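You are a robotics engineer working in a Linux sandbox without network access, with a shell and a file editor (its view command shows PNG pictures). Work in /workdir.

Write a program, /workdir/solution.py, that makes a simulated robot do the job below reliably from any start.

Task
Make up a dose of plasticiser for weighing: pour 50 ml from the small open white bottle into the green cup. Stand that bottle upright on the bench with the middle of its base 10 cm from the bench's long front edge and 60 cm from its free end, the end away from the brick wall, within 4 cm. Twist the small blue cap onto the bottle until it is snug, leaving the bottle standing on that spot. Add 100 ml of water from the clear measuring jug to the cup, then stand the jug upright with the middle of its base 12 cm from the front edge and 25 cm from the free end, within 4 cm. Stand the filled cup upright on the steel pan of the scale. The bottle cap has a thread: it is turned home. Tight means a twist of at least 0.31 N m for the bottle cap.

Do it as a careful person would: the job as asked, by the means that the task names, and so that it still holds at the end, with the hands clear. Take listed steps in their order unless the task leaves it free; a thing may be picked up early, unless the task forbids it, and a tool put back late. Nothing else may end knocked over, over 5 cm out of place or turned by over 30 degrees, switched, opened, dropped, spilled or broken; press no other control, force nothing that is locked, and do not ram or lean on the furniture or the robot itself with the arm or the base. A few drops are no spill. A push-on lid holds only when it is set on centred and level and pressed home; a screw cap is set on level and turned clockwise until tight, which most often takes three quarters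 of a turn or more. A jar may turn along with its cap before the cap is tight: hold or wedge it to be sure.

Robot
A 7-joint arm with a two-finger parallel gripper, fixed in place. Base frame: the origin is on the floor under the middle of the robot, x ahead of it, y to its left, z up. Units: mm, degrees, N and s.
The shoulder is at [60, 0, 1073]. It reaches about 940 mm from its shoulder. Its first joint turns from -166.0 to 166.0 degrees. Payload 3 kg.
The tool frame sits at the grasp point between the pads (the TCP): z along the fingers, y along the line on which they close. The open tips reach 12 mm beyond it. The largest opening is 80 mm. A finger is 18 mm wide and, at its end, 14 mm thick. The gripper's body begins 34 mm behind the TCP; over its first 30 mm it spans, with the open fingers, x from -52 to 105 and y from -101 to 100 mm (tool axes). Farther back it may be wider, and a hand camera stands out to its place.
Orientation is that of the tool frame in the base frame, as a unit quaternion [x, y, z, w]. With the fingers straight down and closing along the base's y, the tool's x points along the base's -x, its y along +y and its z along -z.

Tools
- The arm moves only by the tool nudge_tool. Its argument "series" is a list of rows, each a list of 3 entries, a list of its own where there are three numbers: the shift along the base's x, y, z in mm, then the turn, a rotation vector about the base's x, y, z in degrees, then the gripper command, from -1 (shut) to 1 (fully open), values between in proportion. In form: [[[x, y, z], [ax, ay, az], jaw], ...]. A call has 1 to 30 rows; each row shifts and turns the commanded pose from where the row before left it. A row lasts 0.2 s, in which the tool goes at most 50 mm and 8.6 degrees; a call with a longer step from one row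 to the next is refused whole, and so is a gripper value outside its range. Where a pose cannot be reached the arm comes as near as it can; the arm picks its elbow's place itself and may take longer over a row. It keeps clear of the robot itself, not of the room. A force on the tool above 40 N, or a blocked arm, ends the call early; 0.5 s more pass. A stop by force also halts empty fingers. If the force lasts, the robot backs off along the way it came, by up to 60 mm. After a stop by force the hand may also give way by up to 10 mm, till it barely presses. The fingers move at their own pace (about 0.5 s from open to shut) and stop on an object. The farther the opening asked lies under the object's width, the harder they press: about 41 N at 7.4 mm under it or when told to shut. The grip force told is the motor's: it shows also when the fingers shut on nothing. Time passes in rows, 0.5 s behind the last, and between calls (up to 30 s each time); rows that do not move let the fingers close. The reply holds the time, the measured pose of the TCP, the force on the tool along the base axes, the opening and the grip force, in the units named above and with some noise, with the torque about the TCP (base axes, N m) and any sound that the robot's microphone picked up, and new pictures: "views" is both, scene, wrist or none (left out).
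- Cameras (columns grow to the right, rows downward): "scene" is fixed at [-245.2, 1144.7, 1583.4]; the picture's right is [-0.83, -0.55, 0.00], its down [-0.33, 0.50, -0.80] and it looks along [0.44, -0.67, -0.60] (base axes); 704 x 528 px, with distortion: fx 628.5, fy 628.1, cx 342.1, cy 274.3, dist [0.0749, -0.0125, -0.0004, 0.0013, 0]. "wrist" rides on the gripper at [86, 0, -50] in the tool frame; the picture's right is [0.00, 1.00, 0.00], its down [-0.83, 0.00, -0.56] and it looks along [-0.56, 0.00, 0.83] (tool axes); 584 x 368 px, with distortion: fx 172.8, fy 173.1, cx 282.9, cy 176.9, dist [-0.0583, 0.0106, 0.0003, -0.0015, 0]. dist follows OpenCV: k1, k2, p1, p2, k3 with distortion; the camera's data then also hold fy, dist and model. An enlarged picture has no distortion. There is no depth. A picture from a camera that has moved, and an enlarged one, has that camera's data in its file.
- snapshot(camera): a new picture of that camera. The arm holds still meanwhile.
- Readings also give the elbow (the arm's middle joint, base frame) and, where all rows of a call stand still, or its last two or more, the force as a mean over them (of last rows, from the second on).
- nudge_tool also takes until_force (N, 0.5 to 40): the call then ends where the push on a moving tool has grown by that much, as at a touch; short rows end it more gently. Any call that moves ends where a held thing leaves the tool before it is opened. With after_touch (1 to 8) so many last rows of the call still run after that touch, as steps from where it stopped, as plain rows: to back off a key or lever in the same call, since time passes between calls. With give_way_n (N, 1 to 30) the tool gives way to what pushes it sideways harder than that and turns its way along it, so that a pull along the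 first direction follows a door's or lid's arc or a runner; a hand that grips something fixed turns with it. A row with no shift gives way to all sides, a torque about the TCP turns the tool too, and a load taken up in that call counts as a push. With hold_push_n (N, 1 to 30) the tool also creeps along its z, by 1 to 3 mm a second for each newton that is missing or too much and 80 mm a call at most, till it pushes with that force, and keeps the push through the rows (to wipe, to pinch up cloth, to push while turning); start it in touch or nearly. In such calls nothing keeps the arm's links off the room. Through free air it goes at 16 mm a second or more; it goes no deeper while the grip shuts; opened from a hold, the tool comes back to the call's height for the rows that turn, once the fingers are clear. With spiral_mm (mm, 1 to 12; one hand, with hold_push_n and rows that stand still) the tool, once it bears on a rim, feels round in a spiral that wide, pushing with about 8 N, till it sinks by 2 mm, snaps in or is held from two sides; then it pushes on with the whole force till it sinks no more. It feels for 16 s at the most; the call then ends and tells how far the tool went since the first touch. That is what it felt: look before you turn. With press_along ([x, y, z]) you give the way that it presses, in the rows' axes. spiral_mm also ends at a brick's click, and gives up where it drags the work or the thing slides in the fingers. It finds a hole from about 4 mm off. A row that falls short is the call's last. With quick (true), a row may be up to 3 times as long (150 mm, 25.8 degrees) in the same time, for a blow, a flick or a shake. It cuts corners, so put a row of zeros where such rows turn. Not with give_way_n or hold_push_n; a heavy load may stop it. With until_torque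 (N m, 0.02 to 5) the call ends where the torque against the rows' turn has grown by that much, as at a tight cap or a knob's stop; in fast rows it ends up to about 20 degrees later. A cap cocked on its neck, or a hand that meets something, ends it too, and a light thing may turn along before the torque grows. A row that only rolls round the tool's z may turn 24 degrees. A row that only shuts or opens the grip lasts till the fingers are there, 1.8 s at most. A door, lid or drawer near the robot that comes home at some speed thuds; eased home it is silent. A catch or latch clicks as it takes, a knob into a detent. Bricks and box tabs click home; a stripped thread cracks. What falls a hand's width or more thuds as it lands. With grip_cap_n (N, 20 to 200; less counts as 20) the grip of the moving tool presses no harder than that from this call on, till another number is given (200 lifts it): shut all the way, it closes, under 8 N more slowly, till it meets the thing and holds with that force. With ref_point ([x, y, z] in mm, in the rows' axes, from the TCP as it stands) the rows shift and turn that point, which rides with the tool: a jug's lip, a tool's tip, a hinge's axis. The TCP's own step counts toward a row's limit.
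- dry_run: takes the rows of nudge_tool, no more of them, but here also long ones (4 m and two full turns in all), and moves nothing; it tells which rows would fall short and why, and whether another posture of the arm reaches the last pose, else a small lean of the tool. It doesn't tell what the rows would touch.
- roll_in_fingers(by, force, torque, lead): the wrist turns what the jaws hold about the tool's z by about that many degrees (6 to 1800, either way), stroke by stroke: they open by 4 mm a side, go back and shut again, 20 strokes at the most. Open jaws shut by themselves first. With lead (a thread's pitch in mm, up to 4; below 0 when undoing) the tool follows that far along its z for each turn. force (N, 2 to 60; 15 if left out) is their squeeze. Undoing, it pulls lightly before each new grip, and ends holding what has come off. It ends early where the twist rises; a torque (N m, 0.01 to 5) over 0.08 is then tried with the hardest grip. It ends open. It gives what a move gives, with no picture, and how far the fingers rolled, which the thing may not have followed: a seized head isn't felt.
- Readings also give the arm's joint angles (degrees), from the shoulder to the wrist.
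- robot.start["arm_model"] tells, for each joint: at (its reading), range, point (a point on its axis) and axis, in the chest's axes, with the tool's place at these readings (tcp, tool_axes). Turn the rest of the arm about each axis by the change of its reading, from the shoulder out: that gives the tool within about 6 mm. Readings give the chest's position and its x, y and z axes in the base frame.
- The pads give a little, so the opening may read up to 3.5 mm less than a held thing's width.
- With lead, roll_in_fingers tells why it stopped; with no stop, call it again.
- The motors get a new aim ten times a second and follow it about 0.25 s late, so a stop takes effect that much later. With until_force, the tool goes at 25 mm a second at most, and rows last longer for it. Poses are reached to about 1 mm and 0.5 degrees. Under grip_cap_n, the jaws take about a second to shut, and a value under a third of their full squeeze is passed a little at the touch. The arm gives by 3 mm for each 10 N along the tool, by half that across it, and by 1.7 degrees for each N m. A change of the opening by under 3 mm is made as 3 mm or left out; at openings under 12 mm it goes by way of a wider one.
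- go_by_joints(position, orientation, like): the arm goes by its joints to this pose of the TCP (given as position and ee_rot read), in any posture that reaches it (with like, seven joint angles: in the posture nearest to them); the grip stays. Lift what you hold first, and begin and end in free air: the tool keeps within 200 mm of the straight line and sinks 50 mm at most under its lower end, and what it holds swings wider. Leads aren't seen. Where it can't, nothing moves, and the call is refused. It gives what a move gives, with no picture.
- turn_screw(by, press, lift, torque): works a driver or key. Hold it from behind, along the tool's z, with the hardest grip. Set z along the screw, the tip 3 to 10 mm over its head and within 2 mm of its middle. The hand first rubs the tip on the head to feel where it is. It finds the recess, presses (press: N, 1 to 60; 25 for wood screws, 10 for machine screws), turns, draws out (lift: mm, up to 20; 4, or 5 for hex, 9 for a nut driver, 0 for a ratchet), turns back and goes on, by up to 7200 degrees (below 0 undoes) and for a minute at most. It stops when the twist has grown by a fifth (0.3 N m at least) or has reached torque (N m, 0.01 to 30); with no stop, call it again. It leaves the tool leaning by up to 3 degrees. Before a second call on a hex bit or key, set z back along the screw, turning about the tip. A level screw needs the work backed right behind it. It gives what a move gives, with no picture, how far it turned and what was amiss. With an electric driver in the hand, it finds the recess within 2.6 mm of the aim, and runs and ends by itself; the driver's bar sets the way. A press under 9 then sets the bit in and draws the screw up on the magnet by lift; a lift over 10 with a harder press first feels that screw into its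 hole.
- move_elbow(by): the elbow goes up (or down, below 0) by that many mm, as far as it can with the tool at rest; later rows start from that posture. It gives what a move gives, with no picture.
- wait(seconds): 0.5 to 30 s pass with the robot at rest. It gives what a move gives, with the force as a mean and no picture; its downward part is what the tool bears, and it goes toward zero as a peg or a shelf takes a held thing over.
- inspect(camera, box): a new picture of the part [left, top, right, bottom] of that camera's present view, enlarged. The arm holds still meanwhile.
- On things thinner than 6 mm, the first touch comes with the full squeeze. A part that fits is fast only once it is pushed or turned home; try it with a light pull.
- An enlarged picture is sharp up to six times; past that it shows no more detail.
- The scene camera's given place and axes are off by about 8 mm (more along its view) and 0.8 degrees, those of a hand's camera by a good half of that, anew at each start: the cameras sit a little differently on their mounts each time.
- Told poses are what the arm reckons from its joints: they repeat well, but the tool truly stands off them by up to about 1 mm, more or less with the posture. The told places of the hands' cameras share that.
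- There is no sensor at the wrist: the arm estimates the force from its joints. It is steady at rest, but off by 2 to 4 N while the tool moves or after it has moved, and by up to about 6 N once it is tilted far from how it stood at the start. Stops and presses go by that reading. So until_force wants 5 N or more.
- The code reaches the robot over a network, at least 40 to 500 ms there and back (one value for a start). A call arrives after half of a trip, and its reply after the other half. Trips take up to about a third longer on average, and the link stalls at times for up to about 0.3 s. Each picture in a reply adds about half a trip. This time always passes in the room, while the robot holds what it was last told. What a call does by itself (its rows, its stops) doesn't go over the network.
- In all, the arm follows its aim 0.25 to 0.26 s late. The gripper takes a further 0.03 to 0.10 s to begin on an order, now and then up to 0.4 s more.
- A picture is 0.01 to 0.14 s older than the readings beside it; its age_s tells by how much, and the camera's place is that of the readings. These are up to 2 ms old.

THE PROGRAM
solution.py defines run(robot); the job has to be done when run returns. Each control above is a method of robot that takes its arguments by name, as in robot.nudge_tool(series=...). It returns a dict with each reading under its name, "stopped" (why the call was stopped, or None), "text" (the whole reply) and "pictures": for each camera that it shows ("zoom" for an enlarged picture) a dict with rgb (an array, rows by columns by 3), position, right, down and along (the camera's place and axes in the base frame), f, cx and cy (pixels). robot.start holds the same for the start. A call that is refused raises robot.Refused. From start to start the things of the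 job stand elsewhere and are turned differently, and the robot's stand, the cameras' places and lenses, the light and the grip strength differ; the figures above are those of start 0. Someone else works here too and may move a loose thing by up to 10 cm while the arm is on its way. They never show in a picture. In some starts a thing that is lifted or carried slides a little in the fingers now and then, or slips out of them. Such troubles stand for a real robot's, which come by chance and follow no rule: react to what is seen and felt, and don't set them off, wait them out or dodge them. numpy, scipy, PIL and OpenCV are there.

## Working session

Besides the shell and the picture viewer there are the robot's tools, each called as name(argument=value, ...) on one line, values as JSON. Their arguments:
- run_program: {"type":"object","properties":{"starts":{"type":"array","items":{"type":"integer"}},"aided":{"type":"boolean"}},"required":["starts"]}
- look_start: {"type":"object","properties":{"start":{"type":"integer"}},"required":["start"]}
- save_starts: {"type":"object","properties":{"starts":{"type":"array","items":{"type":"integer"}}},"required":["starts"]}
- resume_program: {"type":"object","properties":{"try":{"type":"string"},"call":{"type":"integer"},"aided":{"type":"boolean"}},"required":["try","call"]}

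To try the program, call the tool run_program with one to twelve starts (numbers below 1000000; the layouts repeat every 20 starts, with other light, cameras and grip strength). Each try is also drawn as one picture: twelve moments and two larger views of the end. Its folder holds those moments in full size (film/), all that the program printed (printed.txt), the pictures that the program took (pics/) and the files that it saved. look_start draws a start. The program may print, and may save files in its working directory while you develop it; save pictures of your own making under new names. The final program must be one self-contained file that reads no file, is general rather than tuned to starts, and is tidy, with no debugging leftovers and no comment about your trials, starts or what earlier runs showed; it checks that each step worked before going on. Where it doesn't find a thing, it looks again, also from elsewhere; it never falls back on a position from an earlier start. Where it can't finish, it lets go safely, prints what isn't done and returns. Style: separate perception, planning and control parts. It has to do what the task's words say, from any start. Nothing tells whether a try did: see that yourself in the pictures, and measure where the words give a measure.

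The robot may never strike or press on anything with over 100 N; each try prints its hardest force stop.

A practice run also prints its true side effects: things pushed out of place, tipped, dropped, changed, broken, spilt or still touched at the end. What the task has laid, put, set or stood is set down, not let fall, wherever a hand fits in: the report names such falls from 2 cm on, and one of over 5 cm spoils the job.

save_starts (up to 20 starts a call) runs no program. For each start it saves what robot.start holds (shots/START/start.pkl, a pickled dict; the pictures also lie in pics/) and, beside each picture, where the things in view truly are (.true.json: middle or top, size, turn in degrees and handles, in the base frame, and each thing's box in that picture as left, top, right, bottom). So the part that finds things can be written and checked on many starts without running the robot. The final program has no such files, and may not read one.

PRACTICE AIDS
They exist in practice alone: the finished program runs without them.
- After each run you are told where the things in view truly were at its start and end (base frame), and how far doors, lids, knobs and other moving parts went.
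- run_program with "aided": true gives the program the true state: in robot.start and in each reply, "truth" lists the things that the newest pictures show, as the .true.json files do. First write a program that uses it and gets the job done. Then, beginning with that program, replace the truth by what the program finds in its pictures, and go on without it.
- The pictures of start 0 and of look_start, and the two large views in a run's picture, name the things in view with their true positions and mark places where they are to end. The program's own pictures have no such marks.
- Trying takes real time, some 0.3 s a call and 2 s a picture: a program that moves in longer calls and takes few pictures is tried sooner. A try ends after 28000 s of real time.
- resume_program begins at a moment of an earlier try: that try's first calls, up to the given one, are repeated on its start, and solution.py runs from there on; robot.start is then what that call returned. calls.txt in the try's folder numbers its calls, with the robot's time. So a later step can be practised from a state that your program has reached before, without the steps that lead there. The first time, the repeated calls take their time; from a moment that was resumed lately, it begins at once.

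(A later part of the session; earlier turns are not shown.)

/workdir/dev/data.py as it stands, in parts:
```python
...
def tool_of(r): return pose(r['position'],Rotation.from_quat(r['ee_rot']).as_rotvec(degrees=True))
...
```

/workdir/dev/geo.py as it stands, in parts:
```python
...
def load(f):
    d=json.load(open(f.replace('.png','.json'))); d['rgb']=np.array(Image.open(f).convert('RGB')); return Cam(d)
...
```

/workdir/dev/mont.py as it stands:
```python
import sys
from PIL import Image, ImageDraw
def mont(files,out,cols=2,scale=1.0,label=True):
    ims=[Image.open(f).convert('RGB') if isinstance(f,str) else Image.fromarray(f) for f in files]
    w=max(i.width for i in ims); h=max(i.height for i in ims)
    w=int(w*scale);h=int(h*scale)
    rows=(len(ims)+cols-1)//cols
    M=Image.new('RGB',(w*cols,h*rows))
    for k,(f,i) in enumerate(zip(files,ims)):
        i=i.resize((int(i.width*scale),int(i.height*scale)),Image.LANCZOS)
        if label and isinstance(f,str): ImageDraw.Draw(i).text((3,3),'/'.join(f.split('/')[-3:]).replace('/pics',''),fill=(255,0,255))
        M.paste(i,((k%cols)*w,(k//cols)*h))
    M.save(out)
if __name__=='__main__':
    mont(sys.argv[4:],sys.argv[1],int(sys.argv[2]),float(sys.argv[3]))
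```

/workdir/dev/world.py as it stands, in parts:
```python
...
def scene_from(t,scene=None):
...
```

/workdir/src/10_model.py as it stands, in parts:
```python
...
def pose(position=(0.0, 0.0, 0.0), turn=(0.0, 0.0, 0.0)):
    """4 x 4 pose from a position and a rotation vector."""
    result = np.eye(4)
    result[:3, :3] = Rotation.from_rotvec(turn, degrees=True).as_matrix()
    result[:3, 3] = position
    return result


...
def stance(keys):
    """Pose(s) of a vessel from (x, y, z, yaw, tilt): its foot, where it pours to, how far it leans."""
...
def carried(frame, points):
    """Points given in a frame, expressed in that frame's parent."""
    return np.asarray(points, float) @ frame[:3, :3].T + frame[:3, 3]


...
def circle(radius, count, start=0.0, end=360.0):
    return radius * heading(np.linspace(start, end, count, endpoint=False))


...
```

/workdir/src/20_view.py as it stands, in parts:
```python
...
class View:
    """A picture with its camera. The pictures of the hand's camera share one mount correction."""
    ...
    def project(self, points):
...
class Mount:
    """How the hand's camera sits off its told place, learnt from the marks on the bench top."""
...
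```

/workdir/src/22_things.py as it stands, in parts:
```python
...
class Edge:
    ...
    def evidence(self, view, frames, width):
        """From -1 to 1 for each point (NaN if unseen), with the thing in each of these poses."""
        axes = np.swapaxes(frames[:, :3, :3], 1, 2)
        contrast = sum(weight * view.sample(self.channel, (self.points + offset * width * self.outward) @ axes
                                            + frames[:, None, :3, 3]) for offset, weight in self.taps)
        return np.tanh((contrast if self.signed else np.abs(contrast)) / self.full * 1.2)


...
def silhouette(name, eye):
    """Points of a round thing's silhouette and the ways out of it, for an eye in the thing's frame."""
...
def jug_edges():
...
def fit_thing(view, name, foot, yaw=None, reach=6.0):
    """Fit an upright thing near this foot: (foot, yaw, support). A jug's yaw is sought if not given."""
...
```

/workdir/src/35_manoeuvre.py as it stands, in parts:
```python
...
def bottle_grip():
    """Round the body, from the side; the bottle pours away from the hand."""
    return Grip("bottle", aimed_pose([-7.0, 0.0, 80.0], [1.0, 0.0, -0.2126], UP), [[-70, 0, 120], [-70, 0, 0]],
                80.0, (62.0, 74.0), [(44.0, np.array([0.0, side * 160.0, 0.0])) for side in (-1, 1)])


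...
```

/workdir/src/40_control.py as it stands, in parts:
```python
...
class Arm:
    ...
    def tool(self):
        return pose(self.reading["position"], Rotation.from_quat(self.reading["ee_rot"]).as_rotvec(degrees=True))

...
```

```bash
cd /workdir; cat src/24_bench.py; cat dev/data.py dev/world.py dev/base.py dev/showlog.py dev/lib.py; cat runs/015_start26/printed.txt; tail -12 runs/015_start26/calls.txt
```

```text
# ---- finding the bench and the pan

def line_edge(channel, start, end, outward, full, signed=True):
    points = np.linspace(start, end, int(np.linalg.norm(np.subtract(end, start)) / 10.0) + 1)
    return Edge(channel, points, np.tile(outward, (len(points), 1)), full, signed=signed)


def front_edge(first, last):
    return line_edge("tan", [first, 0.0, 0.0], [last, 0.0, 0.0], [0.0, -1.0, 0.0], 0.15)


def find_front(view, cup):
    """The bench's front edge, between the robot and the cup: (bench with its corner abreast of the cup, support)."""
    edges = [front_edge(-300.0, 500.0)]

    def frames(tried):
        keys = np.zeros((len(tried), 5))
        keys[:, :3], keys[:, 3] = cup - tried[:, :1] * heading(tried[:, 1] + 90.0), tried[:, 1]
        return stance(keys)

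    across = bearing(cup - ARM_FOOT) - 90.0
    tried = np.array(list(itertools.product(np.arange(30.0, 360.0, 6.0), across + np.arange(-84.0, 85.0, 2.0))))
    best = tried[np.argmax(support(view, edges, frames(tried), 12.0))]
    best, rating = best_of(lambda each: support(view, edges, frames(each), 5.0), best, [3.0, 0.7], 5)
    return Bench(frames(best[None])[0, :3, 3], wrap(best[1])), rating


def find_corner(views, bench):
    """The bench with its corner moved along the front edge to the free end, and the support for that."""
    ends = [line_edge("tan", [0.0, 12.0, 0.0], [0.0, 330.0, 0.0], [-1.0, 0.0, 0.0], 0.15)]
    tried = np.arange(-900.0, -60.0, 2.0)
    frames = np.array([bench.frame @ pose([u, 0.0, 0.0]) for u in tried])
    ratings = sum(support(view, ends, frames, 7.0) + 0.3 * support(view, [front_edge(10.0, 150.0)], frames, 7.0)
                  - 0.3 * np.maximum(support(view, [front_edge(-150.0, -10.0)], frames, 7.0), 0.0) for view in views)
    ratings = np.convolve(ratings, np.ones(5) / 5.0, "same") / len(views)
    return Bench(frames[np.argmax(ratings), :3, 3], bench.yaw), float(ratings.max())


def find_pan(views, bench):
    """The middle of the scale's pan and the support for it."""
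    wide, deep = PAN_SIZE[0] / 2, PAN_SIZE[1] / 2
    ahead, below = SCALE_FRONT[0], SCALE_FRONT[1] - (PAN_Z - BENCH_Z)
    edges = [line_edge("light", [-wide, y, 0.0], [wide, y, 0.0], [0.0, 1.0, 0.0], 0.25, signed=False) for y in (-deep, deep)]
    edges += [line_edge("tan", [x, -deep, 0.0], [x, deep / 2, 0.0], [-np.sign(x), 0.0, 0.0], 0.12) for x in (-wide, wide)]
    edges.append(line_edge("tan", [-wide, -ahead, below], [wide, -ahead, below], [0.0, 1.0, 0.0], 0.12))

    def rate(tried, width):
        keys = np.column_stack([carried(bench.frame, np.column_stack([tried[:, :2], np.full(len(tried), PAN_Z - BENCH_Z)])),
                                bench.yaw + tried[:, 2], np.zeros(len(tried))])
        return sum(support(view, edges, stance(keys), width, 0.85) for view in views) / len(views)

    tried = np.array(list(itertools.product(np.arange(150.0, 650.0, 6.0), np.arange(420.0, 720.0, 6.0), [0.0])))
    starts = tried[np.argsort(-rate(tried, 6.0))[:12]]
    best, rating = max((best_of(lambda each: rate(each, 3.5), start, [3.0, 3.0, 1.5], 2, 2) for start in starts),
                       key=lambda found: found[1])
    return bench.point(best[0], best[1], PAN_Z - BENCH_Z), rating


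def refit_bench(views, bench):
    """The bench's corner and yaw that fit its edges best in all these pictures."""
    edges = [line_edge("tan", [10.0, 0.0, 0.0], [900.0, 0.0, 0.0], [0.0, -1.0, 0.0], 0.5),
             line_edge("tan", [0.0, 10.0, 0.0], [0.0, 330.0, 0.0], [-1.0, 0.0, 0.0], 0.5)]

    def frames(tried):
        return np.array([bench.frame @ pose([u, v, 0.0], [0.0, 0.0, turn]) for u, v, turn in tried])

    best, _ = best_of(lambda tried: sum(support(view, edges, frames(tried), 3.0, 1.0) for view in views),
                      np.zeros(3), [3.0, 3.0, 0.3], 6, 3)
    return Bench(frames([best])[0, :3, 3], bench.yaw + best[2])
import sys,glob,pickle,json; sys.path.insert(0,'/workdir/dev')
from world import *
from PIL import Image
def pic(f):
    d=json.load(open(f.replace('.png','.json'))); d['rgb']=np.array(Image.open(f).convert('RGB')); return d
def run_data(d):
    L=pickle.load(open(d+'/log.pkl','rb'))
    files=sorted(glob.glob(d+'/pics/*.png'))
    out=[]; last=None; k=0
    order=[f for f in files]
    for n,kw,r in L:
        if 'position' in r: last=r
        for c in sorted(r['cams']):
            f=order[k]; k+=1
            assert f.endswith(c+'.png'),(f,c)
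            p=dict(r['cams'][c]); p['rgb']=np.array(Image.open(f).convert('RGB')); out.append((c,f,p,last,r.get('truth')))
    return out
def tool_of(r): return pose(r['position'],Rotation.from_quat(r['ee_rot']).as_rotvec(degrees=True))
def all_truth(D):
    t={}
    for x in D[::-1]:
        for y in x[4] or []: t[y['name']]=y
    return t
SURVEYS=sorted(glob.glob('/workdir/runs/01[34]_*'))
def views_of(d,mount=None):
    D=run_data(d); out=[]
    for c,f,p,r,t in D:
        v=View(p) if c=='scene' else View(p,mount,tool_of(r),r['finger_gap'])
        v.kind=c; v.file=f; v.rgb=p['rgb']; out.append(v)
    return out,scene_from(all_truth(D))
np.set_printoptions(precision=2,suppress=True,linewidth=200)
def calibrated(d):
    m=Mount(); m.error=pickle.load(open(d+'/mount.pkl','rb')); m.correction=pose(m.error[:3],m.error[3:])
    V,sc=views_of(d,m); return V,[v for v in V if v.kind=='zoom'],sc
import sys; sys.path.insert(0,'/workdir/dev')
from lib import *
import json
def true_things(s):
    seen={}
    for c in ('scene','wrist'):
        for t in json.load(open(f'/workdir/shots/{s%20}/pics/000_{c}.true.json'))['things']: seen[t['name']]=t
    return seen
def scene_from(t,scene=None):
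    scene=scene or Scene()
    if 'front of the bench' in t and scene.bench is None:
        f=t['front of the bench']; yaw=f['yaw']
        top=np.array(f['top'],float)
        for y in (yaw,yaw+180):
            b=Bench(top-900*heading(y)-130*heading(y+90),y)
            if b.local([0,0,0])[1]<0: scene.bench=b
    if 'bench scale pan' in t: scene.pan=np.array(t['bench scale pan']['top'],float)
    for n,k in (('plasticiser bottle','bottle'),('mixing cup','cup'),('measuring jug','jug'),('bottle cap','cap')):
        if n in t:
            p=np.array(t[n]['centre'],float); p[2]=t[n]['foot_top_z'][0]
            if k=='jug': p-=14.3*heading(t[n]['yaw']); scene.yaw[k]=wrap(t[n]['yaw']+180)
            scene.foot[k]=p
    return scene
def true_scene(s):
    sc=scene_from(true_things(s))
    if sc.pan is None: sc.pan=sc.bench.point(340,570,105)
    sc.foot.setdefault('cap',sc.bench.point(850,120))
    return sc
def start_scene(robot):
    sc=scene_from({t['name']:t for t in robot.start['truth']})
    if sc.pan is None: sc.pan=sc.bench.point(340,570,105)
    sc.foot.setdefault('cap',sc.bench.point(850,120))
    return sc
import numpy as np, pickle
from scipy.spatial.transform import Rotation as Rot
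def pose(r): return np.array(r['position'],float), Rot.from_quat(r['ee_rot']).as_matrix()
def frame(z,x):
    z=np.array(z,float); z/=np.linalg.norm(z); x=np.array(x,float); x=x-z*(x@z); x/=np.linalg.norm(x)
    return np.column_stack([x,np.cross(z,x),z])
def rv(v): return Rot.from_rotvec(np.radians(v)).as_matrix()
class Arm:
    def __init__(s,robot):
        s.r=robot; s.last=robot.start; s.jaw=1.0 if robot.start['finger_gap']>78 else -1.0
    @property
    def p(s): return pose(s.last)[0]
    @property
    def R(s): return pose(s.last)[1]
    def rows(s,rows,**k):
        s.last=s.r.nudge_tool(series=rows,**k)
        if s.last['stopped']: print('STOPPED',s.last['stopped'])
        if 'out of reach' in s.last['text']: print('SHORT',[l for l in s.last['text'].split('\n') if 'out of reach' in l])
        return s.last
    def move(s,p=None,R=None,step=40,astep=7,**k):
        p=s.p if p is None else np.array(p,float); R=s.R if R is None else R
        d=p-s.p; w=np.degrees(Rot.from_matrix(R@s.R.T).as_rotvec())
        n=max(1,int(np.ceil(max(np.linalg.norm(d)/step,np.linalg.norm(w)/astep))))
        rows=[[(d/n).tolist(),(w/n).tolist(),s.jaw]]*n
        for i in range(0,n,30):
            r=s.rows(rows[i:i+30],**k)
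            if r['stopped']: break
        return r
    def grip(s,jaw,n=2,**k):
        s.jaw=jaw
        return s.rows([[[0,0,0],[0,0,0],jaw]]*n,**k)
def brief(r): return {k:r.get(k) for k in ('t','position','force','wrist_torque','finger_gap','gripper_force','joint angles')}
def thing(r,name):
    for t in r.get('truth',[]):
        if t['name']==name: return t
class Log:
    def __init__(s,robot):
        s._r=robot; s.start=robot.start; s.Refused=robot.Refused; s.log=[('start',{},s._strip(robot.start))]
    def _strip(s,r):
        d={k:v for k,v in r.items() if k!='pictures'}
        d['cams']={c:{k:v for k,v in p.items() if k!='rgb'} for c,p in r.get('pictures',{}).items()}
        return d
    def __getattr__(s,n):
        f=getattr(s._r,n)
        def g(**k):
            r=f(**k); s.log.append((n,k,s._strip(r))); return r
        return g
    def save(s): pickle.dump(s.log,open('log.pkl','wb'))
CAM=np.array([86,0,-50.]); TILT=np.degrees(np.arctan2(.5634,.8262))
def view(cam,target,az):
    """tool pose with the camera at cam looking at target; az: heading (deg) of the picture's down"""
    al=np.array(target,float)-cam; al/=np.linalg.norm(al)
    d=np.array([np.cos(np.radians(az)),np.sin(np.radians(az)),0]); 
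    if abs(al[2])<0.85: d=np.array([0,0,1.])*np.sign(d@al)+d*0
    d=d-al*(al@d); d/=np.linalg.norm(d)
    s_,c_=.5634,.8262
    z=c_*al-s_*d; x=-s_*al-c_*d
    R=np.column_stack([x,np.cross(z,x),z]); return np.array(cam)-R@CAM,R
def hd(az): return np.array([np.cos(np.radians(az)),np.sin(np.radians(az)),0])
UP=np.array([0,0,1.])
def tool(az,pitch):
    """fingers along heading az, pitch deg below level, camera on top/front"""
    c,s=np.cos(np.radians(pitch)),np.sin(np.radians(pitch))
    return frame(c*hd(az)-s*UP, s*hd(az)+c*UP)
import pickle,sys,numpy as np
L=pickle.load(open(sys.argv[1]+'/log.pkl','rb')); a=int(sys.argv[2]) if len(sys.argv)>2 else 0; b=int(sys.argv[3]) if len(sys.argv)>3 else len(L)
for i,(n,k,r) in enumerate(L):
    if a<=i<b:
        s=k.get('series'); kk={x:y for x,y in k.items() if x not in('series','position','orientation','like')}
        print(i,n,(len(s),np.sum([x[0] for x in s],0).round(1).tolist(),np.sum([x[1] for x in s],0).round(0).tolist()) if s else '',kk,r.get('t'),r.get('position'),r.get('force'),r.get('wrist_torque'),r.get('finger_gap'),(r.get('stopped') or '')[:40])
import glob
for _f in sorted(glob.glob('/workdir/src/*.py')): exec(compile(open(_f).read(),_f,'exec'))
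t 19.5 mount [ 2.87 -2.37  1.53  0.69 -0.09 -0.  ] bench [-3.61 -2.97] 0.2963097791212874 {'cup': array([ 7.6 , -1.48]), 'jug': array([1.16, 0.22]), 'bottle': array([0.52, 0.42]), 'cap': array([1.19, 0.41])} [ 0.83 -1.19]
   held bottle 0.55 [0.2 0.  3. ] [0. 2. 0.]
^^^^^^^^^^^^^^^^^^^^^^^^^^^^^^^^^^^^^^^^^^^^^^^^^^^^^^^^^^^^^^^^^
  File "/workdir/src/40_control.py", line 58, in glide
    raise Trouble(f"a move was cut short ({cut})")
lib.Trouble: a move was cut short (stopped in row 6: the held thing left the tool; the commanded pose is now the measured one)

During handling of the above exception, another exception occurred:

Traceback (most recent call last):
  File "solution.py", line 8, in run
    try: go(robot)
         ~~^^^^^^^
  File "solution.py", line 18, in go
    h.carry([h.key*[1,1,0,1,1]+[0,0,BENCH_Z+CARRY_HEIGHT,0,0]])
    ~~~~~~~^^^^^^^^^^^^^^^^^^^^^^^^^^^^^^^^^^^^^^^^^^^^^^^^^^^^
  File "/workdir/src/50_job.py", line 80, in carry
    self.check_hold()
    ~~~~~~~~~~~~~~~^^
  File "/workdir/src/50_job.py", line 86, in check_hold
    raise Lost(f"the {name} slipped out of the fingers")
lib.Lost: the bottle slipped out of the fingers

28 28.7 s go_by_joints
29 31.1 s go_by_joints
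30 32.0 s nudge_tool
31 32.1 s inspect
32 34.4 s nudge_tool
33 34.5 s inspect
34 35.4 s nudge_tool
35 39.6 s nudge_tool
36 40.8 s nudge_tool
37 42.4 s nudge_tool
38 42.5 s inspect
39 45.0 s nudge_tool
```

```bash
cd /workdir; python3 - <<'E'
import pickle
L=pickle.load(open('runs/015_start26/log.pkl','rb'))
for i,(n,k,r) in enumerate(L[-8:]):
    print(n,{a:b for a,b in k.items() if a!='series'},len(k.get('series',[])))
    print('   ',r.get('text','')[:900].replace('\n',' | '))
E
```

```text
nudge_tool {} 8
    t: 34.4 | position: [551.6, 290.8, 929.6] | ee_rot: [0.2, 0.75, 0.166, -0.608] | force: [0.6, 0.0, -3.9] | wrist_torque: [0.15, 0.53, 0.27] | finger_gap: 80.0 | gripper_force: 0.1 | joint angles: [10.9, 49.4, 3.7, 79.4, 46.4, 113.9, 37.4] | elbow: [347.0, 61.0, 1216.2] | joints allow a turn about the tool's z of: [80.0, -290.0] | chest position: [0.1, 0.1, 1072.8] | chest axes: [[1.0, 0.0, 0.0], [0.0, 1.0, 0.0], [0.0, 0.0, 1.0]]
inspect {'camera': 'wrist', 'box': [200, 25, 359, 269]} 0
    1.46 times; it has an f, cx and cy of its own
nudge_tool {} 1
    t: 35.4 | position: [550.6, 291.1, 929.7] | ee_rot: [0.201, 0.75, 0.166, -0.608] | force: [1.1, -0.1, -4.4] | wrist_torque: [0.19, 0.6, 0.26] | finger_gap: 80.0 | gripper_force: 0.0 | joint angles: [10.9, 49.2, 3.7, 79.7, 46.5, 113.7, 37.3] | elbow: [347.0, 60.8, 1217.0] | joints allow a turn about the tool's z of: [80.0, -290.0] | chest position: [0.1, 0.1, 1072.8] | chest axes: [[1.0, 0.0, 0.0], [0.0, 1.0, 0.0], [0.0, 0.0, 1.0]]
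nudge_tool {'until_force': 9.0} 18
    t: 39.6 | position: [489.0, 325.7, 929.5] | ee_rot: [0.201, 0.75, 0.166, -0.608] | force: [0.4, -1.8, -3.9] | wrist_torque: [0.16, 0.41, 0.02] | finger_gap: 80.0 | gripper_force: 0.1 | joint angles: [14.2, 40.7, 5.2, 95.0, 48.4, 106.0, 34.7] | elbow: [318.1, 73.0, 1258.9] | joints allow a turn about the tool's z of: [90.0, -290.0] | chest position: [0.1, 0.1, 1072.8] | chest axes: [[1.0, 0.0, 0.0], [0.0, 1.0, 0.0], [0.0, 0.0, 1.0]]
nudge_tool {} 2
    t: 40.8 | position: [489.2, 325.7, 929.6] | ee_rot: [0.201, 0.75, 0.166, -0.608] | force: [0.4, -1.4, -3.5] | mean force: [0.53, -1.28, -3.53] | wrist_torque: [0.12, 0.4, 0.05] | finger_gap: 69.9 | gripper_force: 24.3 | joint angles: [14.2, 40.8, 5.2, 94.9, 48.4, 106.1, 34.8] | elbow: [318.1, 73.0, 1258.9] | joints allow a turn about the tool's z of: [90.0, -290.0] | chest position: [0.1, 0.1, 1072.8] | chest axes: [[1.0, 0.0, 0.0], [0.0, 1.0, 0.0], [0.0, 0.0, 1.0]]
nudge_tool {} 5
    t: 42.4 | position: [489.5, 325.3, 942.4] | ee_rot: [0.201, 0.751, 0.165, -0.607] | force: [0.5, -1.0, -7.5] | wrist_torque: [0.13, 0.51, 0.02] | finger_gap: 69.9 | gripper_force: 23.9 | joint angles: [14.0, 39.4, 5.3, 95.2, 48.5, 106.8, 35.5] | elbow: [314.0, 70.9, 1265.1] | joints allow a turn about the tool's z of: [90.0, -290.0] | chest position: [0.2, 0.1, 1072.8] | chest axes: [[1.0, 0.0, -0.0001], [0.0, 1.0, 0.0], [0.0001, 0.0, 1.0]]
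inspect {'camera': 'wrist', 'box': [59, 45, 468, 368]} 0
    1.06 times; it has an f, cx and cy of its own
nudge_tool {} 6
    t: 45.0 | position: [489.1, 326.0, 1045.7] | ee_rot: [0.201, 0.75, 0.167, -0.608] | force: [0.2, 0.3, -2.9] | wrist_torque: [0.01, 0.5, 0.09] | finger_gap: 18.4 | gripper_force: 0.8 | joint angles: [12.4, 30.0, 6.5, 95.5, 51.1, 112.8, 42.9] | elbow: [282.1, 57.7, 1306.0] | joints allow a turn about the tool's z of: [80.0, -260.0] | chest position: [0.1, 0.1, 1072.8] | chest axes: [[1.0, 0.0, 0.0001], [0.0, 1.0, 0.0], [-0.0001, 0.0, 1.0]] | heard: thud | stopped in row 6: the held thing left the tool; the commanded pose is now the measured one
```

```bash
cd /workdir; cat runs/015_start21/printed.txt | cut -c1-200; python3 dev/showlog.py runs/015_start21 160 200 | cut -c1-220; ls runs/015_start21/pics | grep png | tr '\n' ' '
```

```text
t 38.0 mount [ 2.49  4.76  5.72 -0.69  0.45  0.26] bench [ 5.76 -6.57] 0.5256799610511962 {'cup': array([-8.97, -4.59]), 'bottle': array([ 7.28, -3.93]), 'cap': array([10.99,  7.65]), 'jug': array([0.
   held bottle 0.47 [ 1.   1.3 -2.3] [0. 2. 0.]
   held bottle 0.3 [ 0.6 -0.9 -7.7] [  0.  -14.5   0. ]
  gauge True [306.58 421.67 850.  ] 0.38 2.5 0.0 t 68.6 call 56
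bottle 70 [-4.25, -4.26, -4.26, -4.24, -4.26, -4.26, -4.25]
   held bottle 0.3 [ -2.   -0.9 -12. ] [ 0. -9.  0.]
  gauge True [306.79 422.   850.  ] 0.41 2.5 0.0 t 92.0 call 70
bottle 74 [-4.11, -4.11, -4.11, -4.11, -4.11, -4.11, -4.12]
   held bottle 0.26 [-0.8 -1.1  0.1] [0.  0.8 0. ]
  gauge True [306.55 421.86 850.  ] 0.41 2.5 0.0 t 115.6 call 84
bottle 77 [-4.14, -4.15, -4.15, -4.15, -4.14, -4.14, -4.15]
   held bottle 0.31 [-0.2  0.9 -4.6] [ 0. -0.  0.]
  gauge True [306.55 421.82 850.  ] 0.41 2.5 0.0 t 139.5 call 98
bottle 80 [-4.99, -4.98, -4.98, -4.97, -4.97, -4.97, -4.98]
   held bottle 0.24 [-15.1   0.3  -2.2] [  0.  -10.4   0. ]
  gauge True [306.92 421.83 850.  ] 0.4 2.5 0.0 t 163.7 call 112
bottle 82 [-2.68, -2.67, -2.65, -2.64, -2.65, -2.63, -2.62]
   held bottle 0.25 [-14.2   0.8  -2. ] [ 0.  -8.8  0. ]
  gauge True [306.71 421.91 850.  ] 0.4 7.15 19.8 t 188.0 call 126
bottle 84 [-3.96, -3.91, -3.88, -3.87, -3.87, -3.85, -3.83]
   held bottle 0.24 [-13.2   0.7  -2.4] [ 0.  -6.9  0. ]
  gauge True [306.49 421.8  850.  ] 0.4 11.0 36.9 t 212.5 call 140
bottle 85 [-5.09, -5.04, -5.0, -5.0, -4.99, -4.97, -4.96]
   held bottle 0.24 [-12.4   0.7   1.5] [ 0.  -3.3  0. ]
  gauge True [306.83 421.85 850.  ] 0.39 14.2 51.4 t 236.8 call 154
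   held bottle 0.3 [-8.2 -0.2  0.8] [0. 2. 0.]
placed [602.5  100.72   0.  ]
Traceback (most recent call last):
  File "solution.py", line 8, in run
    try: go(robot)
         ~~^^^^^^^
  File "solution.py", line 17, in go
    plan=h.pick(name,lambda:vessel_plans(pl,name,goal)); h.watch_hold()
  File "/workdir/src/50_job.py", line 35, in pick
    raise Trouble(f"the {name} could not be taken up")
lib.Trouble: the jug could not be taken up

160 go_by_joints  {} 253.2 [479.5, 388.6, 1213.8] [-0.4, 1.1, -1.5] [0.19, -0.22, 0.1] 79.6 
161 go_by_joints  {} 255.0 [372.1, 429.9, 1163.6] [2.3, 1.0, 0.0] [-0.09, -0.04, 0.05] 79.6 
162 go_by_joints  {} 256.9 [274.0, 449.1, 1129.9] [0.5, -0.4, -0.8] [-0.11, -0.55, 0.42] 79.6 
163 inspect  {'camera': 'wrist', 'box': [231, 127, 328, 218]} None None None None None 
164 go_by_joints  {} 259.4 [475.5, 396.8, 1130.2] [0.4, 1.9, 0.1] [-0.11, -0.38, 0.33] 79.6 
165 inspect  {'camera': 'wrist', 'box': [231, 133, 328, 212]} None None None None None 
166 go_by_joints  {} 261.3 [373.6, 445.8, 1323.9] [0.7, 0.3, -1.9] [-0.05, -0.35, 0.02] 79.6 
167 go_by_joints  {} 263.2 [213.5, 473.7, 1251.2] [0.5, 0.4, -1.2] [-0.33, -0.27, 0.04] 79.6 
168 go_by_joints  {} 265.1 [42.5, 416.1, 1130.7] [-0.9, -0.8, -0.4] [-0.29, -0.34, 0.0] 79.6 
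169 inspect  {'camera': 'wrist', 'box': [186, 79, 371, 264]} None None None None None 
170 snapshot  {'camera': 'wrist'} None None None None None 
171 nudge_tool (2, [0.0, 0.0, 0.0], [0.0, 0.0, 0.0]) {} 269.1 [42.9, 416.4, 1130.5] [-1.2, -1.4, -0.1] [-0.27, -0.39, 0.0] 29.9 
172 go_by_joints  {} 270.9 [93.6, 507.5, 1082.6] [-0.5, 0.7, -1.4] [-0.07, -0.29, 0.04] 29.9 
173 nudge_tool (1, [-0.2, -0.2, 0.2], [0.0, -0.0, 0.0]) {} 271.8 [93.3, 507.4, 1082.7] [-0.4, 0.6, -1.3] [-0.05, -0.29, 0.03] 29.9 
174 inspect  {'camera': 'wrist', 'box': [207, 0, 469, 242]} None None None None None 
175 nudge_tool (1, [0.0, 0.0, 0.0], [0.0, 0.0, 0.0]) {} 273.0 [93.4, 507.4, 1082.7] [-0.4, 0.5, -1.3] [-0.03, -0.28, 0.03] 29.9 
176 go_by_joints  {} 275.3 [98.4, 475.7, 1101.8] [-0.4, 1.1, -1.5] [-0.29, -0.31, -0.06] 29.9 
177 go_by_joints  {} 277.5 [103.5, 445.6, 1118.1] [-1.1, 0.8, -1.6] [-0.09, -0.23, -0.05] 29.9 
178 go_by_joints  {} 279.8 [108.5, 417.0, 1130.2] [-0.6, 0.7, -0.6] [-0.17, -0.27, -0.05] 29.9 
179 inspect  {'camera': 'wrist', 'box': [187, 78, 372, 264]} None None None None None 
180 snapshot  {'camera': 'wrist'} None None None None None 
181 nudge_tool (2, [0.0, 0.0, 0.0], [0.0, 0.0, 0.0]) {} 283.7 [108.4, 417.0, 1130.2] [-0.5, 0.6, -0.5] [-0.17, -0.28, -0.05] 29.9 
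182 go_by_joints  {} 286.0 [101.7, 445.4, 1117.3] [0.3, 0.5, -0.8] [0.05, -0.18, 0.17] 29.9 
183 go_by_joints  {} 288.3 [97.6, 475.4, 1100.9] [0.7, 1.4, -1.3] [0.01, -0.28, 0.07] 29.9 
184 go_by_joints  {} 290.5 [93.4, 506.6, 1082.5] [0.7, -0.4, -0.6] [-0.16, -0.39, 0.05] 29.9 
185 nudge_tool (1, [-0.0, 0.2, 0.3], [0.0, -0.0, -0.0]) {} 291.4 [93.3, 506.7, 1082.7] [1.3, 0.1, -0.7] [-0.21, -0.18, 0.0] 29.9 
186 inspect  {'camera': 'wrist', 'box': [208, 0, 471, 242]} None None None None None 
187 nudge_tool (1, [0.0, 0.0, 0.0], [0.0, 0.0, 0.0]) {} 292.6 [93.4, 506.9, 1082.7] [1.3, 0.2, -0.8] [-0.22, -0.18, 0.0] 29.9 
188 go_by_joints  {} 294.5 [42.7, 472.2, 1130.5] [-1.0, -0.1, -1.1] [-0.38, -0.34, 0.04] 29.9 
189 inspect  {'camera': 'wrist', 'box': [186, 78, 371, 263]} None None None None None 
190 snapshot  {'camera': 'wrist'} None None None None None 
191 nudge_tool (2, [0.0, 0.0, 0.0], [0.0, 0.0, 0.0]) {} 298.2 [42.8, 472.1, 1130.3] [-0.9, -0.2, -1.2] [-0.37, -0.34, 0.05] 29.9 
192 go_by_joints  {} 300.1 [94.0, 506.3, 1082.9] [1.1, 0.6, -2.1] [-0.42, -0.27, -0.15] 29.9 
193 nudge_tool (1, [0.1, 0.3, -0.1], [-0.0, -0.0, -0.0]) {} 301.0 [94.0, 506.3, 1083.0] [1.0, 1.0, -2.4] [-0.45, -0.29, -0.14] 29.9 
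194 inspect  {'camera': 'wrist', 'box': [207, 0, 470, 241]} None None None None None 
195 nudge_tool (1, [0.0, 0.0, 0.0], [0.0, 0.0, 0.0]) {} 302.2 [94.0, 506.3, 1083.0] [1.1, 0.9, -2.1] [-0.44, -0.28, -0.14] 29.9 
196 go_by_joints  {} 304.4 [105.9, 488.2, 1098.3] [0.2, 1.7, -2.0] [-0.08, -0.28, 0.18] 29.9 
197 go_by_joints  {} 306.6 [108.7, 471.4, 1130.1] [-0.5, 1.3, -1.3] [-0.04, -0.23, 0.05] 29.9 
198 inspect  {'camera': 'wrist', 'box': [186, 79, 372, 265]} None None None None None 
199 snapshot  {'camera': 'wrist'} None None None None None 
000_scene.png 000_wrist.png 002_wrist.png 003_zoom.png 004_zoom.png 005_wrist.png 008_zoom.png 009_wrist.png 010_zoom.png 011_zoom.png 012_zoom.png 016_wrist.png 018_wrist.png 023_wrist.png 028_zoom.png 029_wrist.png 030_zoom.png 031_zoom.png 034_zoom.png 035_wrist.png 039_wrist.png 040_zoom.png 045_zoom.png 046_wrist.png 051_zoom.png 053_zoom.png 059_zoom.png 063_zoom.png 064_zoom.png 065_zoom.png 079_wrist.png 082_zoom.png 083_zoom.png 084_zoom.png 097_wrist.png 100_zoom.png 101_zoom.png 102_zoom.png 114_wrist.png 117_zoom.png 118_zoom.png 119_zoom.png 131_wrist.png 134_zoom.png 135_zoom.png 136_zoom.png 148_wrist.png 150_zoom.png 151_zoom.png 152_zoom.png 164_wrist.png 166_zoom.png 167_zoom.png 168_zoom.png 180_wrist.png 182_zoom.png 183_zoom.png 184_zoom.png 186_zoom.png 196_zoom.png 198_zoom.png 202_zoom.png 203_wrist.png 208_zoom.png 213_zoom.png 214_wrist.png 221_zoom.png 224_zoom.png 225_wrist.png 229_zoom.png 234_zoom.png 235_wrist.png 240_zoom.png 245_zoom.png 246_wrist.png 250_zoom.png 
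```

```bash
cd /workdir; cat > dev/rd.py <<'E'
from data import *
def load(d,err=None):
    """log-indexed views: {log index: View}, log"""
    L=pickle.load(open(d+'/log.pkl','rb')); files=sorted(glob.glob(d+'/pics/*.png'))
    m=Mount()
    if err is not None: m.error=np.array(err,float); m.correction=pose(m.error[:3],m.error[3:])
    out={}; k=0; last=None
    class Lazy:
        def __init__(s,f,p,r): s.f,s.p,s.r=f,p,r
        def get(s):
            p=dict(s.p); p['rgb']=np.array(Image.open(s.f).convert('RGB'))
            v=View(p,m,tool_of(s.r),s.r['finger_gap']); v.rgb=p['rgb']; v.file=s.f; v.tool=tool_of(s.r); v.reading=s.r; return v
    for i,(n,kw,r) in enumerate(L):
        if 'position' in r: last=r
        for c in sorted(r['cams']):
            f=files[k]; k+=1
            if c!='scene': out[i]=Lazy(f,r['cams'][c],last)
    return out,L,m
def draw(v,pts,img=None,col=(255,0,0),scale=2):
    if img is None: img=cv2.resize(v.rgb,None,fx=scale,fy=scale,interpolation=cv2.INTER_CUBIC)
    px=(v.project(np.asarray(pts))+0.5)*scale-0.5
    for x,y in px.reshape(-1,2): cv2.circle(img,(int(round(x)),int(round(y))),1,col,-1)
    return img
def save(img,f): Image.fromarray(img).save(f)
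E
cat > /tmp/a.py <<'E'
import sys; sys.path.insert(0,'/workdir/dev')
from rd import *
V,L,m=load('/workdir/runs/015_start21',[2.49,4.76,5.72,-0.69,0.45,0.26])
T=scene_from({t['name']:t for t in L[0][2]['truth']})
print(T.foot,T.yaw)
ims=[]
for i in (169,174):
    v=V[i].get(); f,y,r=fit_thing(v,'jug',T.foot['jug'],T.yaw['jug'],8.); print(v.file,f,y,r)
    fr=stance(np.r_[f,y,0])
    for e in jug_edges(): print('  ',e.channel,np.nanmean(e.evidence(v,fr[None],2.2)),np.isfinite(e.evidence(v,fr[None],2.2)).mean())
    img=draw(v,np.vstack([carried(fr,e.points) for e in jug_edges()]))
    save(img,f'/tmp/j{i}.png')
E
python3 /tmp/a.py; python3 dev/mont.py /tmp/m.png 2 1 /tmp/j169.png /tmp/j174.png
```

```text
{'bottle': array([594., 405., 850.]), 'cup': array([307., 422., 850.]), 'jug': array([ 75.19, 443.7 , 850.  ])} {'jug': 165.0}
/workdir/runs/015_start21/pics/202_zoom.png [ 75.68 444.67 850.  ] 164.2 0.8697618125141531
   glass 0.8940124 1.0
   pale 0.71014524 1.0
   tan 0.93843883 1.0
/workdir/runs/015_start21/pics/208_zoom.png [ 77.14 443.63 850.  ] 164.808 0.39022219008293707
   glass 0.46700937 1.0
   pale 0.7417999 1.0
   tan -0.24930759 1.0
```

View /tmp/m.png

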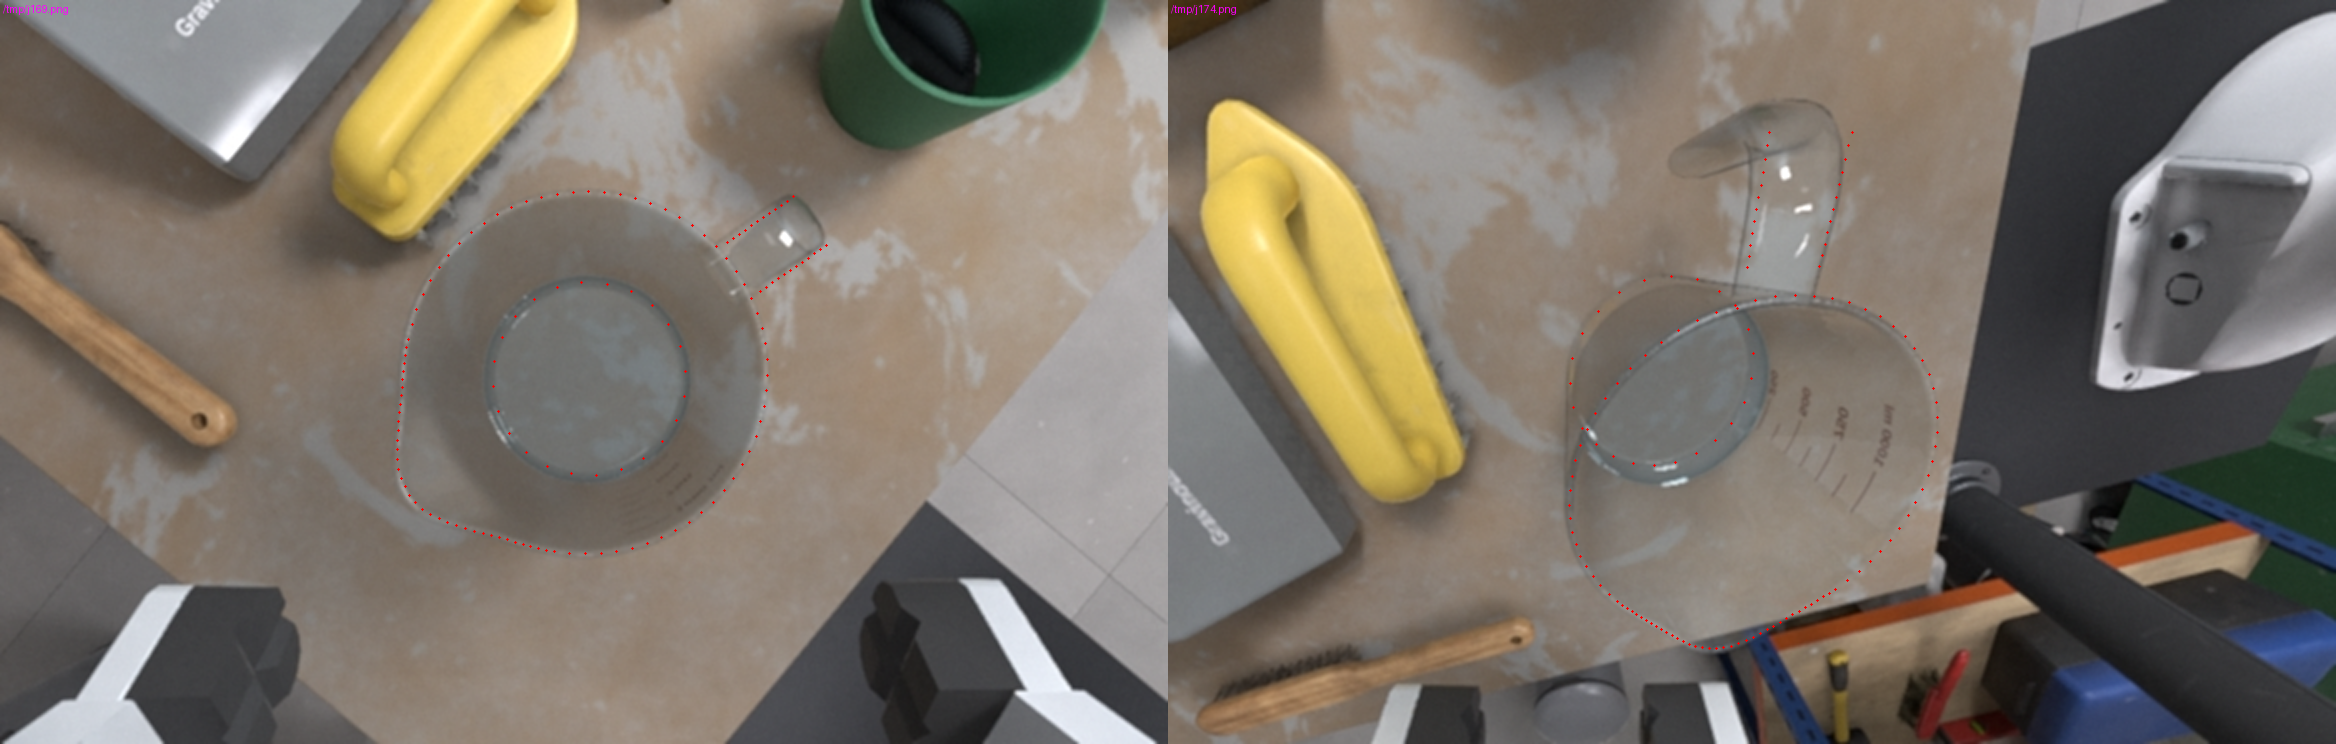

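```bash
cd /workdir; cat > /tmp/a.py <<'E'
import sys; sys.path.insert(0,'/workdir/dev')
from rd import *
V,L,m=load('/workdir/runs/015_start21',[2.49,4.76,5.72,-0.69,0.45,0.26])
for i in V:
    if 40<i<160: print(i,L[i][0],L[i][1],V[i].f[-14:],V[i].r['finger_gap'],V[i].r['gripper_force'])
E
python3 /tmp/a.py | cut -c1-150; cd runs/015_start21/pics; python3 /workdir/dev/mont.py /tmp/m.png 3 1 053_zoom.png 059_zoom.png 063_zoom.png 134_zoom.png 148_wrist.png 186_zoom.png
```

```text
43 inspect {'camera': 'wrist', 'box': [230, 157, 327, 286]} s/051_zoom.png 80.0 0.1
45 inspect {'camera': 'wrist', 'box': [190, 2, 360, 257]} s/053_zoom.png 80.0 0.1
50 inspect {'camera': 'wrist', 'box': [0, 9, 495, 368]} s/059_zoom.png 69.7 33.3
53 inspect {'camera': 'wrist', 'box': [0, 9, 495, 368]} s/063_zoom.png 69.7 33.2
54 inspect {'camera': 'wrist', 'box': [118, 122, 227, 222]} s/064_zoom.png 69.7 33.2
55 inspect {'camera': 'wrist', 'box': [128, 135, 226, 219]} s/065_zoom.png 69.7 33.2
65 snapshot {'camera': 'wrist'} /079_wrist.png 69.7 33.3
67 inspect {'camera': 'wrist', 'box': [0, 9, 495, 368]} s/082_zoom.png 69.7 32.7
68 inspect {'camera': 'wrist', 'box': [118, 121, 227, 222]} s/083_zoom.png 69.7 32.7
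69 inspect {'camera': 'wrist', 'box': [124, 129, 221, 214]} s/084_zoom.png 69.7 32.7
79 snapshot {'camera': 'wrist'} /097_wrist.png 69.7 32.8
81 inspect {'camera': 'wrist', 'box': [0, 9, 495, 368]} s/100_zoom.png 69.7 32.9
82 inspect {'camera': 'wrist', 'box': [117, 121, 227, 222]} s/101_zoom.png 69.7 32.9
83 inspect {'camera': 'wrist', 'box': [124, 129, 221, 214]} s/102_zoom.png 69.7 32.9
93 snapshot {'camera': 'wrist'} /114_wrist.png 69.7 33.0
95 inspect {'camera': 'wrist', 'box': [0, 9, 495, 368]} s/117_zoom.png 69.7 33.8
96 inspect {'camera': 'wrist', 'box': [118, 121, 227, 223]} s/118_zoom.png 69.7 33.8
97 inspect {'camera': 'wrist', 'box': [124, 130, 222, 214]} s/119_zoom.png 69.7 33.8
107 snapshot {'camera': 'wrist'} /131_wrist.png 69.7 33.3
109 inspect {'camera': 'wrist', 'box': [0, 9, 495, 368]} s/134_zoom.png 69.7 33.2
110 inspect {'camera': 'wrist', 'box': [118, 121, 227, 222]} s/135_zoom.png 69.7 33.2
111 inspect {'camera': 'wrist', 'box': [125, 130, 222, 214]} s/136_zoom.png 69.7 33.2
121 snapshot {'camera': 'wrist'} /148_wrist.png 69.7 33.1
123 inspect {'camera': 'wrist', 'box': [0, 9, 495, 368]} s/150_zoom.png 69.7 32.6
124 inspect {'camera': 'wrist', 'box': [117, 121, 226, 222]} s/151_zoom.png 69.7 32.6
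125 inspect {'camera': 'wrist', 'box': [124, 129, 221, 214]} s/152_zoom.png 69.7 32.6
135 snapshot {'camera': 'wrist'} /164_wrist.png 69.7 33.6
137 inspect {'camera': 'wrist', 'box': [0, 9, 495, 368]} s/166_zoom.png 69.7 32.9
138 inspect {'camera': 'wrist', 'box': [117, 120, 227, 221]} s/167_zoom.png 69.7 32.9
139 inspect {'camera': 'wrist', 'box': [124, 128, 222, 213]} s/168_zoom.png 69.7 32.9
149 snapshot {'camera': 'wrist'} /180_wrist.png 69.7 33.2
151 inspect {'camera': 'wrist', 'box': [0, 9, 495, 368]} s/182_zoom.png 69.7 32.7
152 inspect {'camera': 'wrist', 'box': [117, 120, 227, 221]} s/183_zoom.png 69.7 32.7
153 inspect {'camera': 'wrist', 'box': [124, 128, 222, 213]} s/184_zoom.png 69.7 32.7
155 inspect {'camera': 'wrist', 'box': [0, 9, 495, 368]} s/186_zoom.png 69.7 32.9
```

View /tmp/m.png

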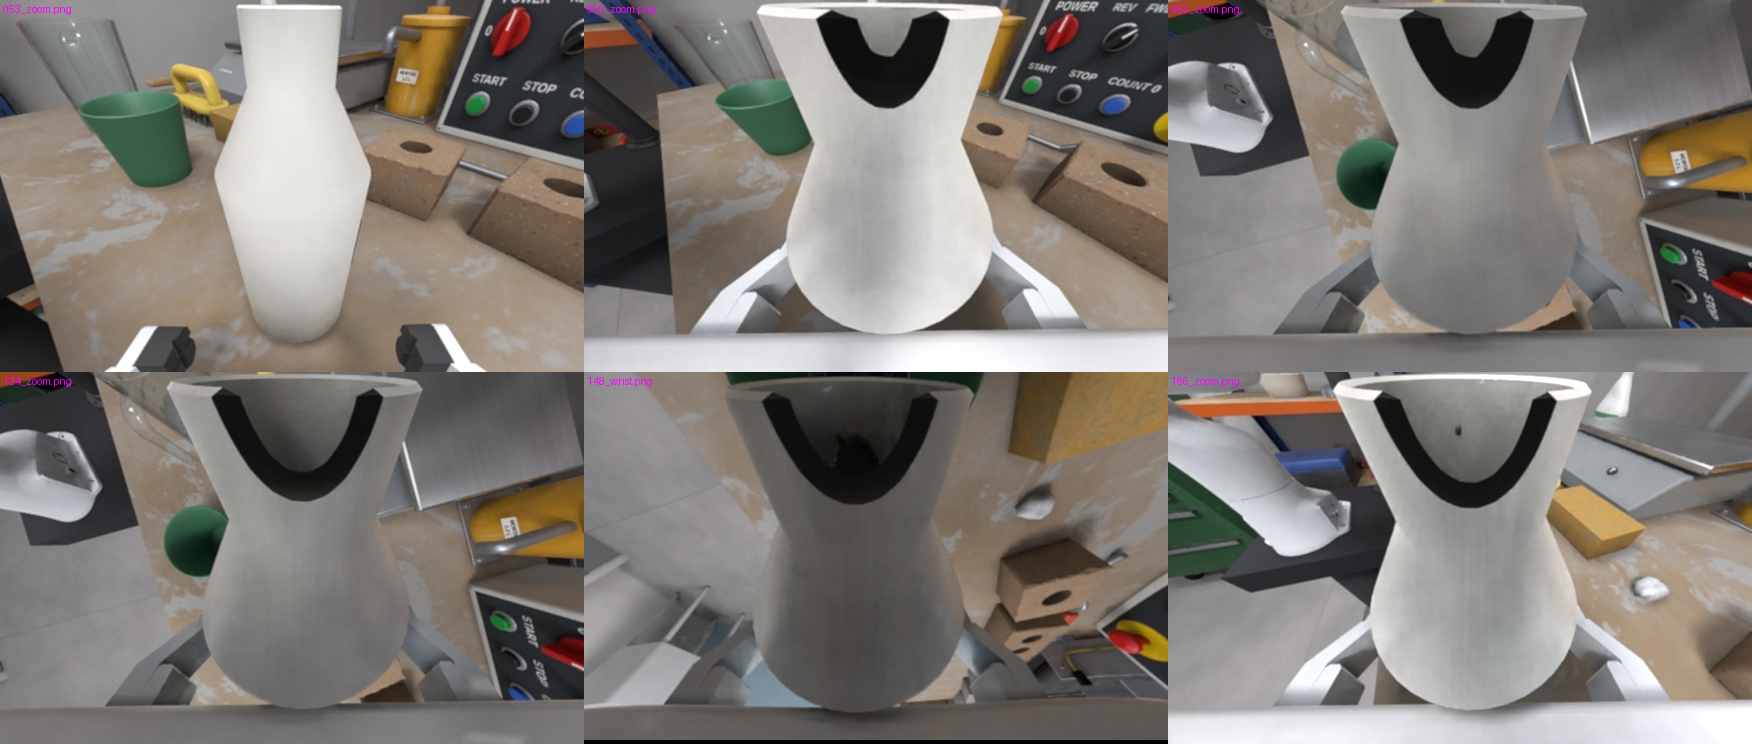

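```bash
cd /workdir; cat > /tmp/a.py <<'E'
import sys; sys.path.insert(0,'/workdir/dev')
from rd import *
V,L,m=load('/workdir/runs/015_start21',[2.49,4.76,5.72,-0.69,0.45,0.26])
g=bottle_grip()
for i in (45,50,109,155):
    v=V[i].get(); fr=v.tool@g.held
    if i==45: fr=stance([594,405,850,0,0])
    eye=carried(np.linalg.inv(fr),v.eye); print(eye, v.lens[0,0])
    p,o=silhouette('bottle',eye)
    img=cv2.resize(v.rgb,None,fx=2,fy=2,interpolation=cv2.INTER_CUBIC)
    img[cv2.resize(v.hidden.astype(np.uint8),None,fx=2,fy=2)>0]//=2
    save(draw(v,carried(fr,p),img),f'/tmp/j{i}.png')
E
python3 /tmp/a.py; python3 dev/mont.py /tmp/m.png 2 0.8 /tmp/j45.png /tmp/j50.png /tmp/j109.png /tmp/j155.png
```

```text
[ 78.03 -72.47 166.78] 239.5
[-37.25  -3.   166.38] 164.7
[-37.39  -3.35 166.68] 164.7
[-37.44  -3.39 166.76] 164.7
```

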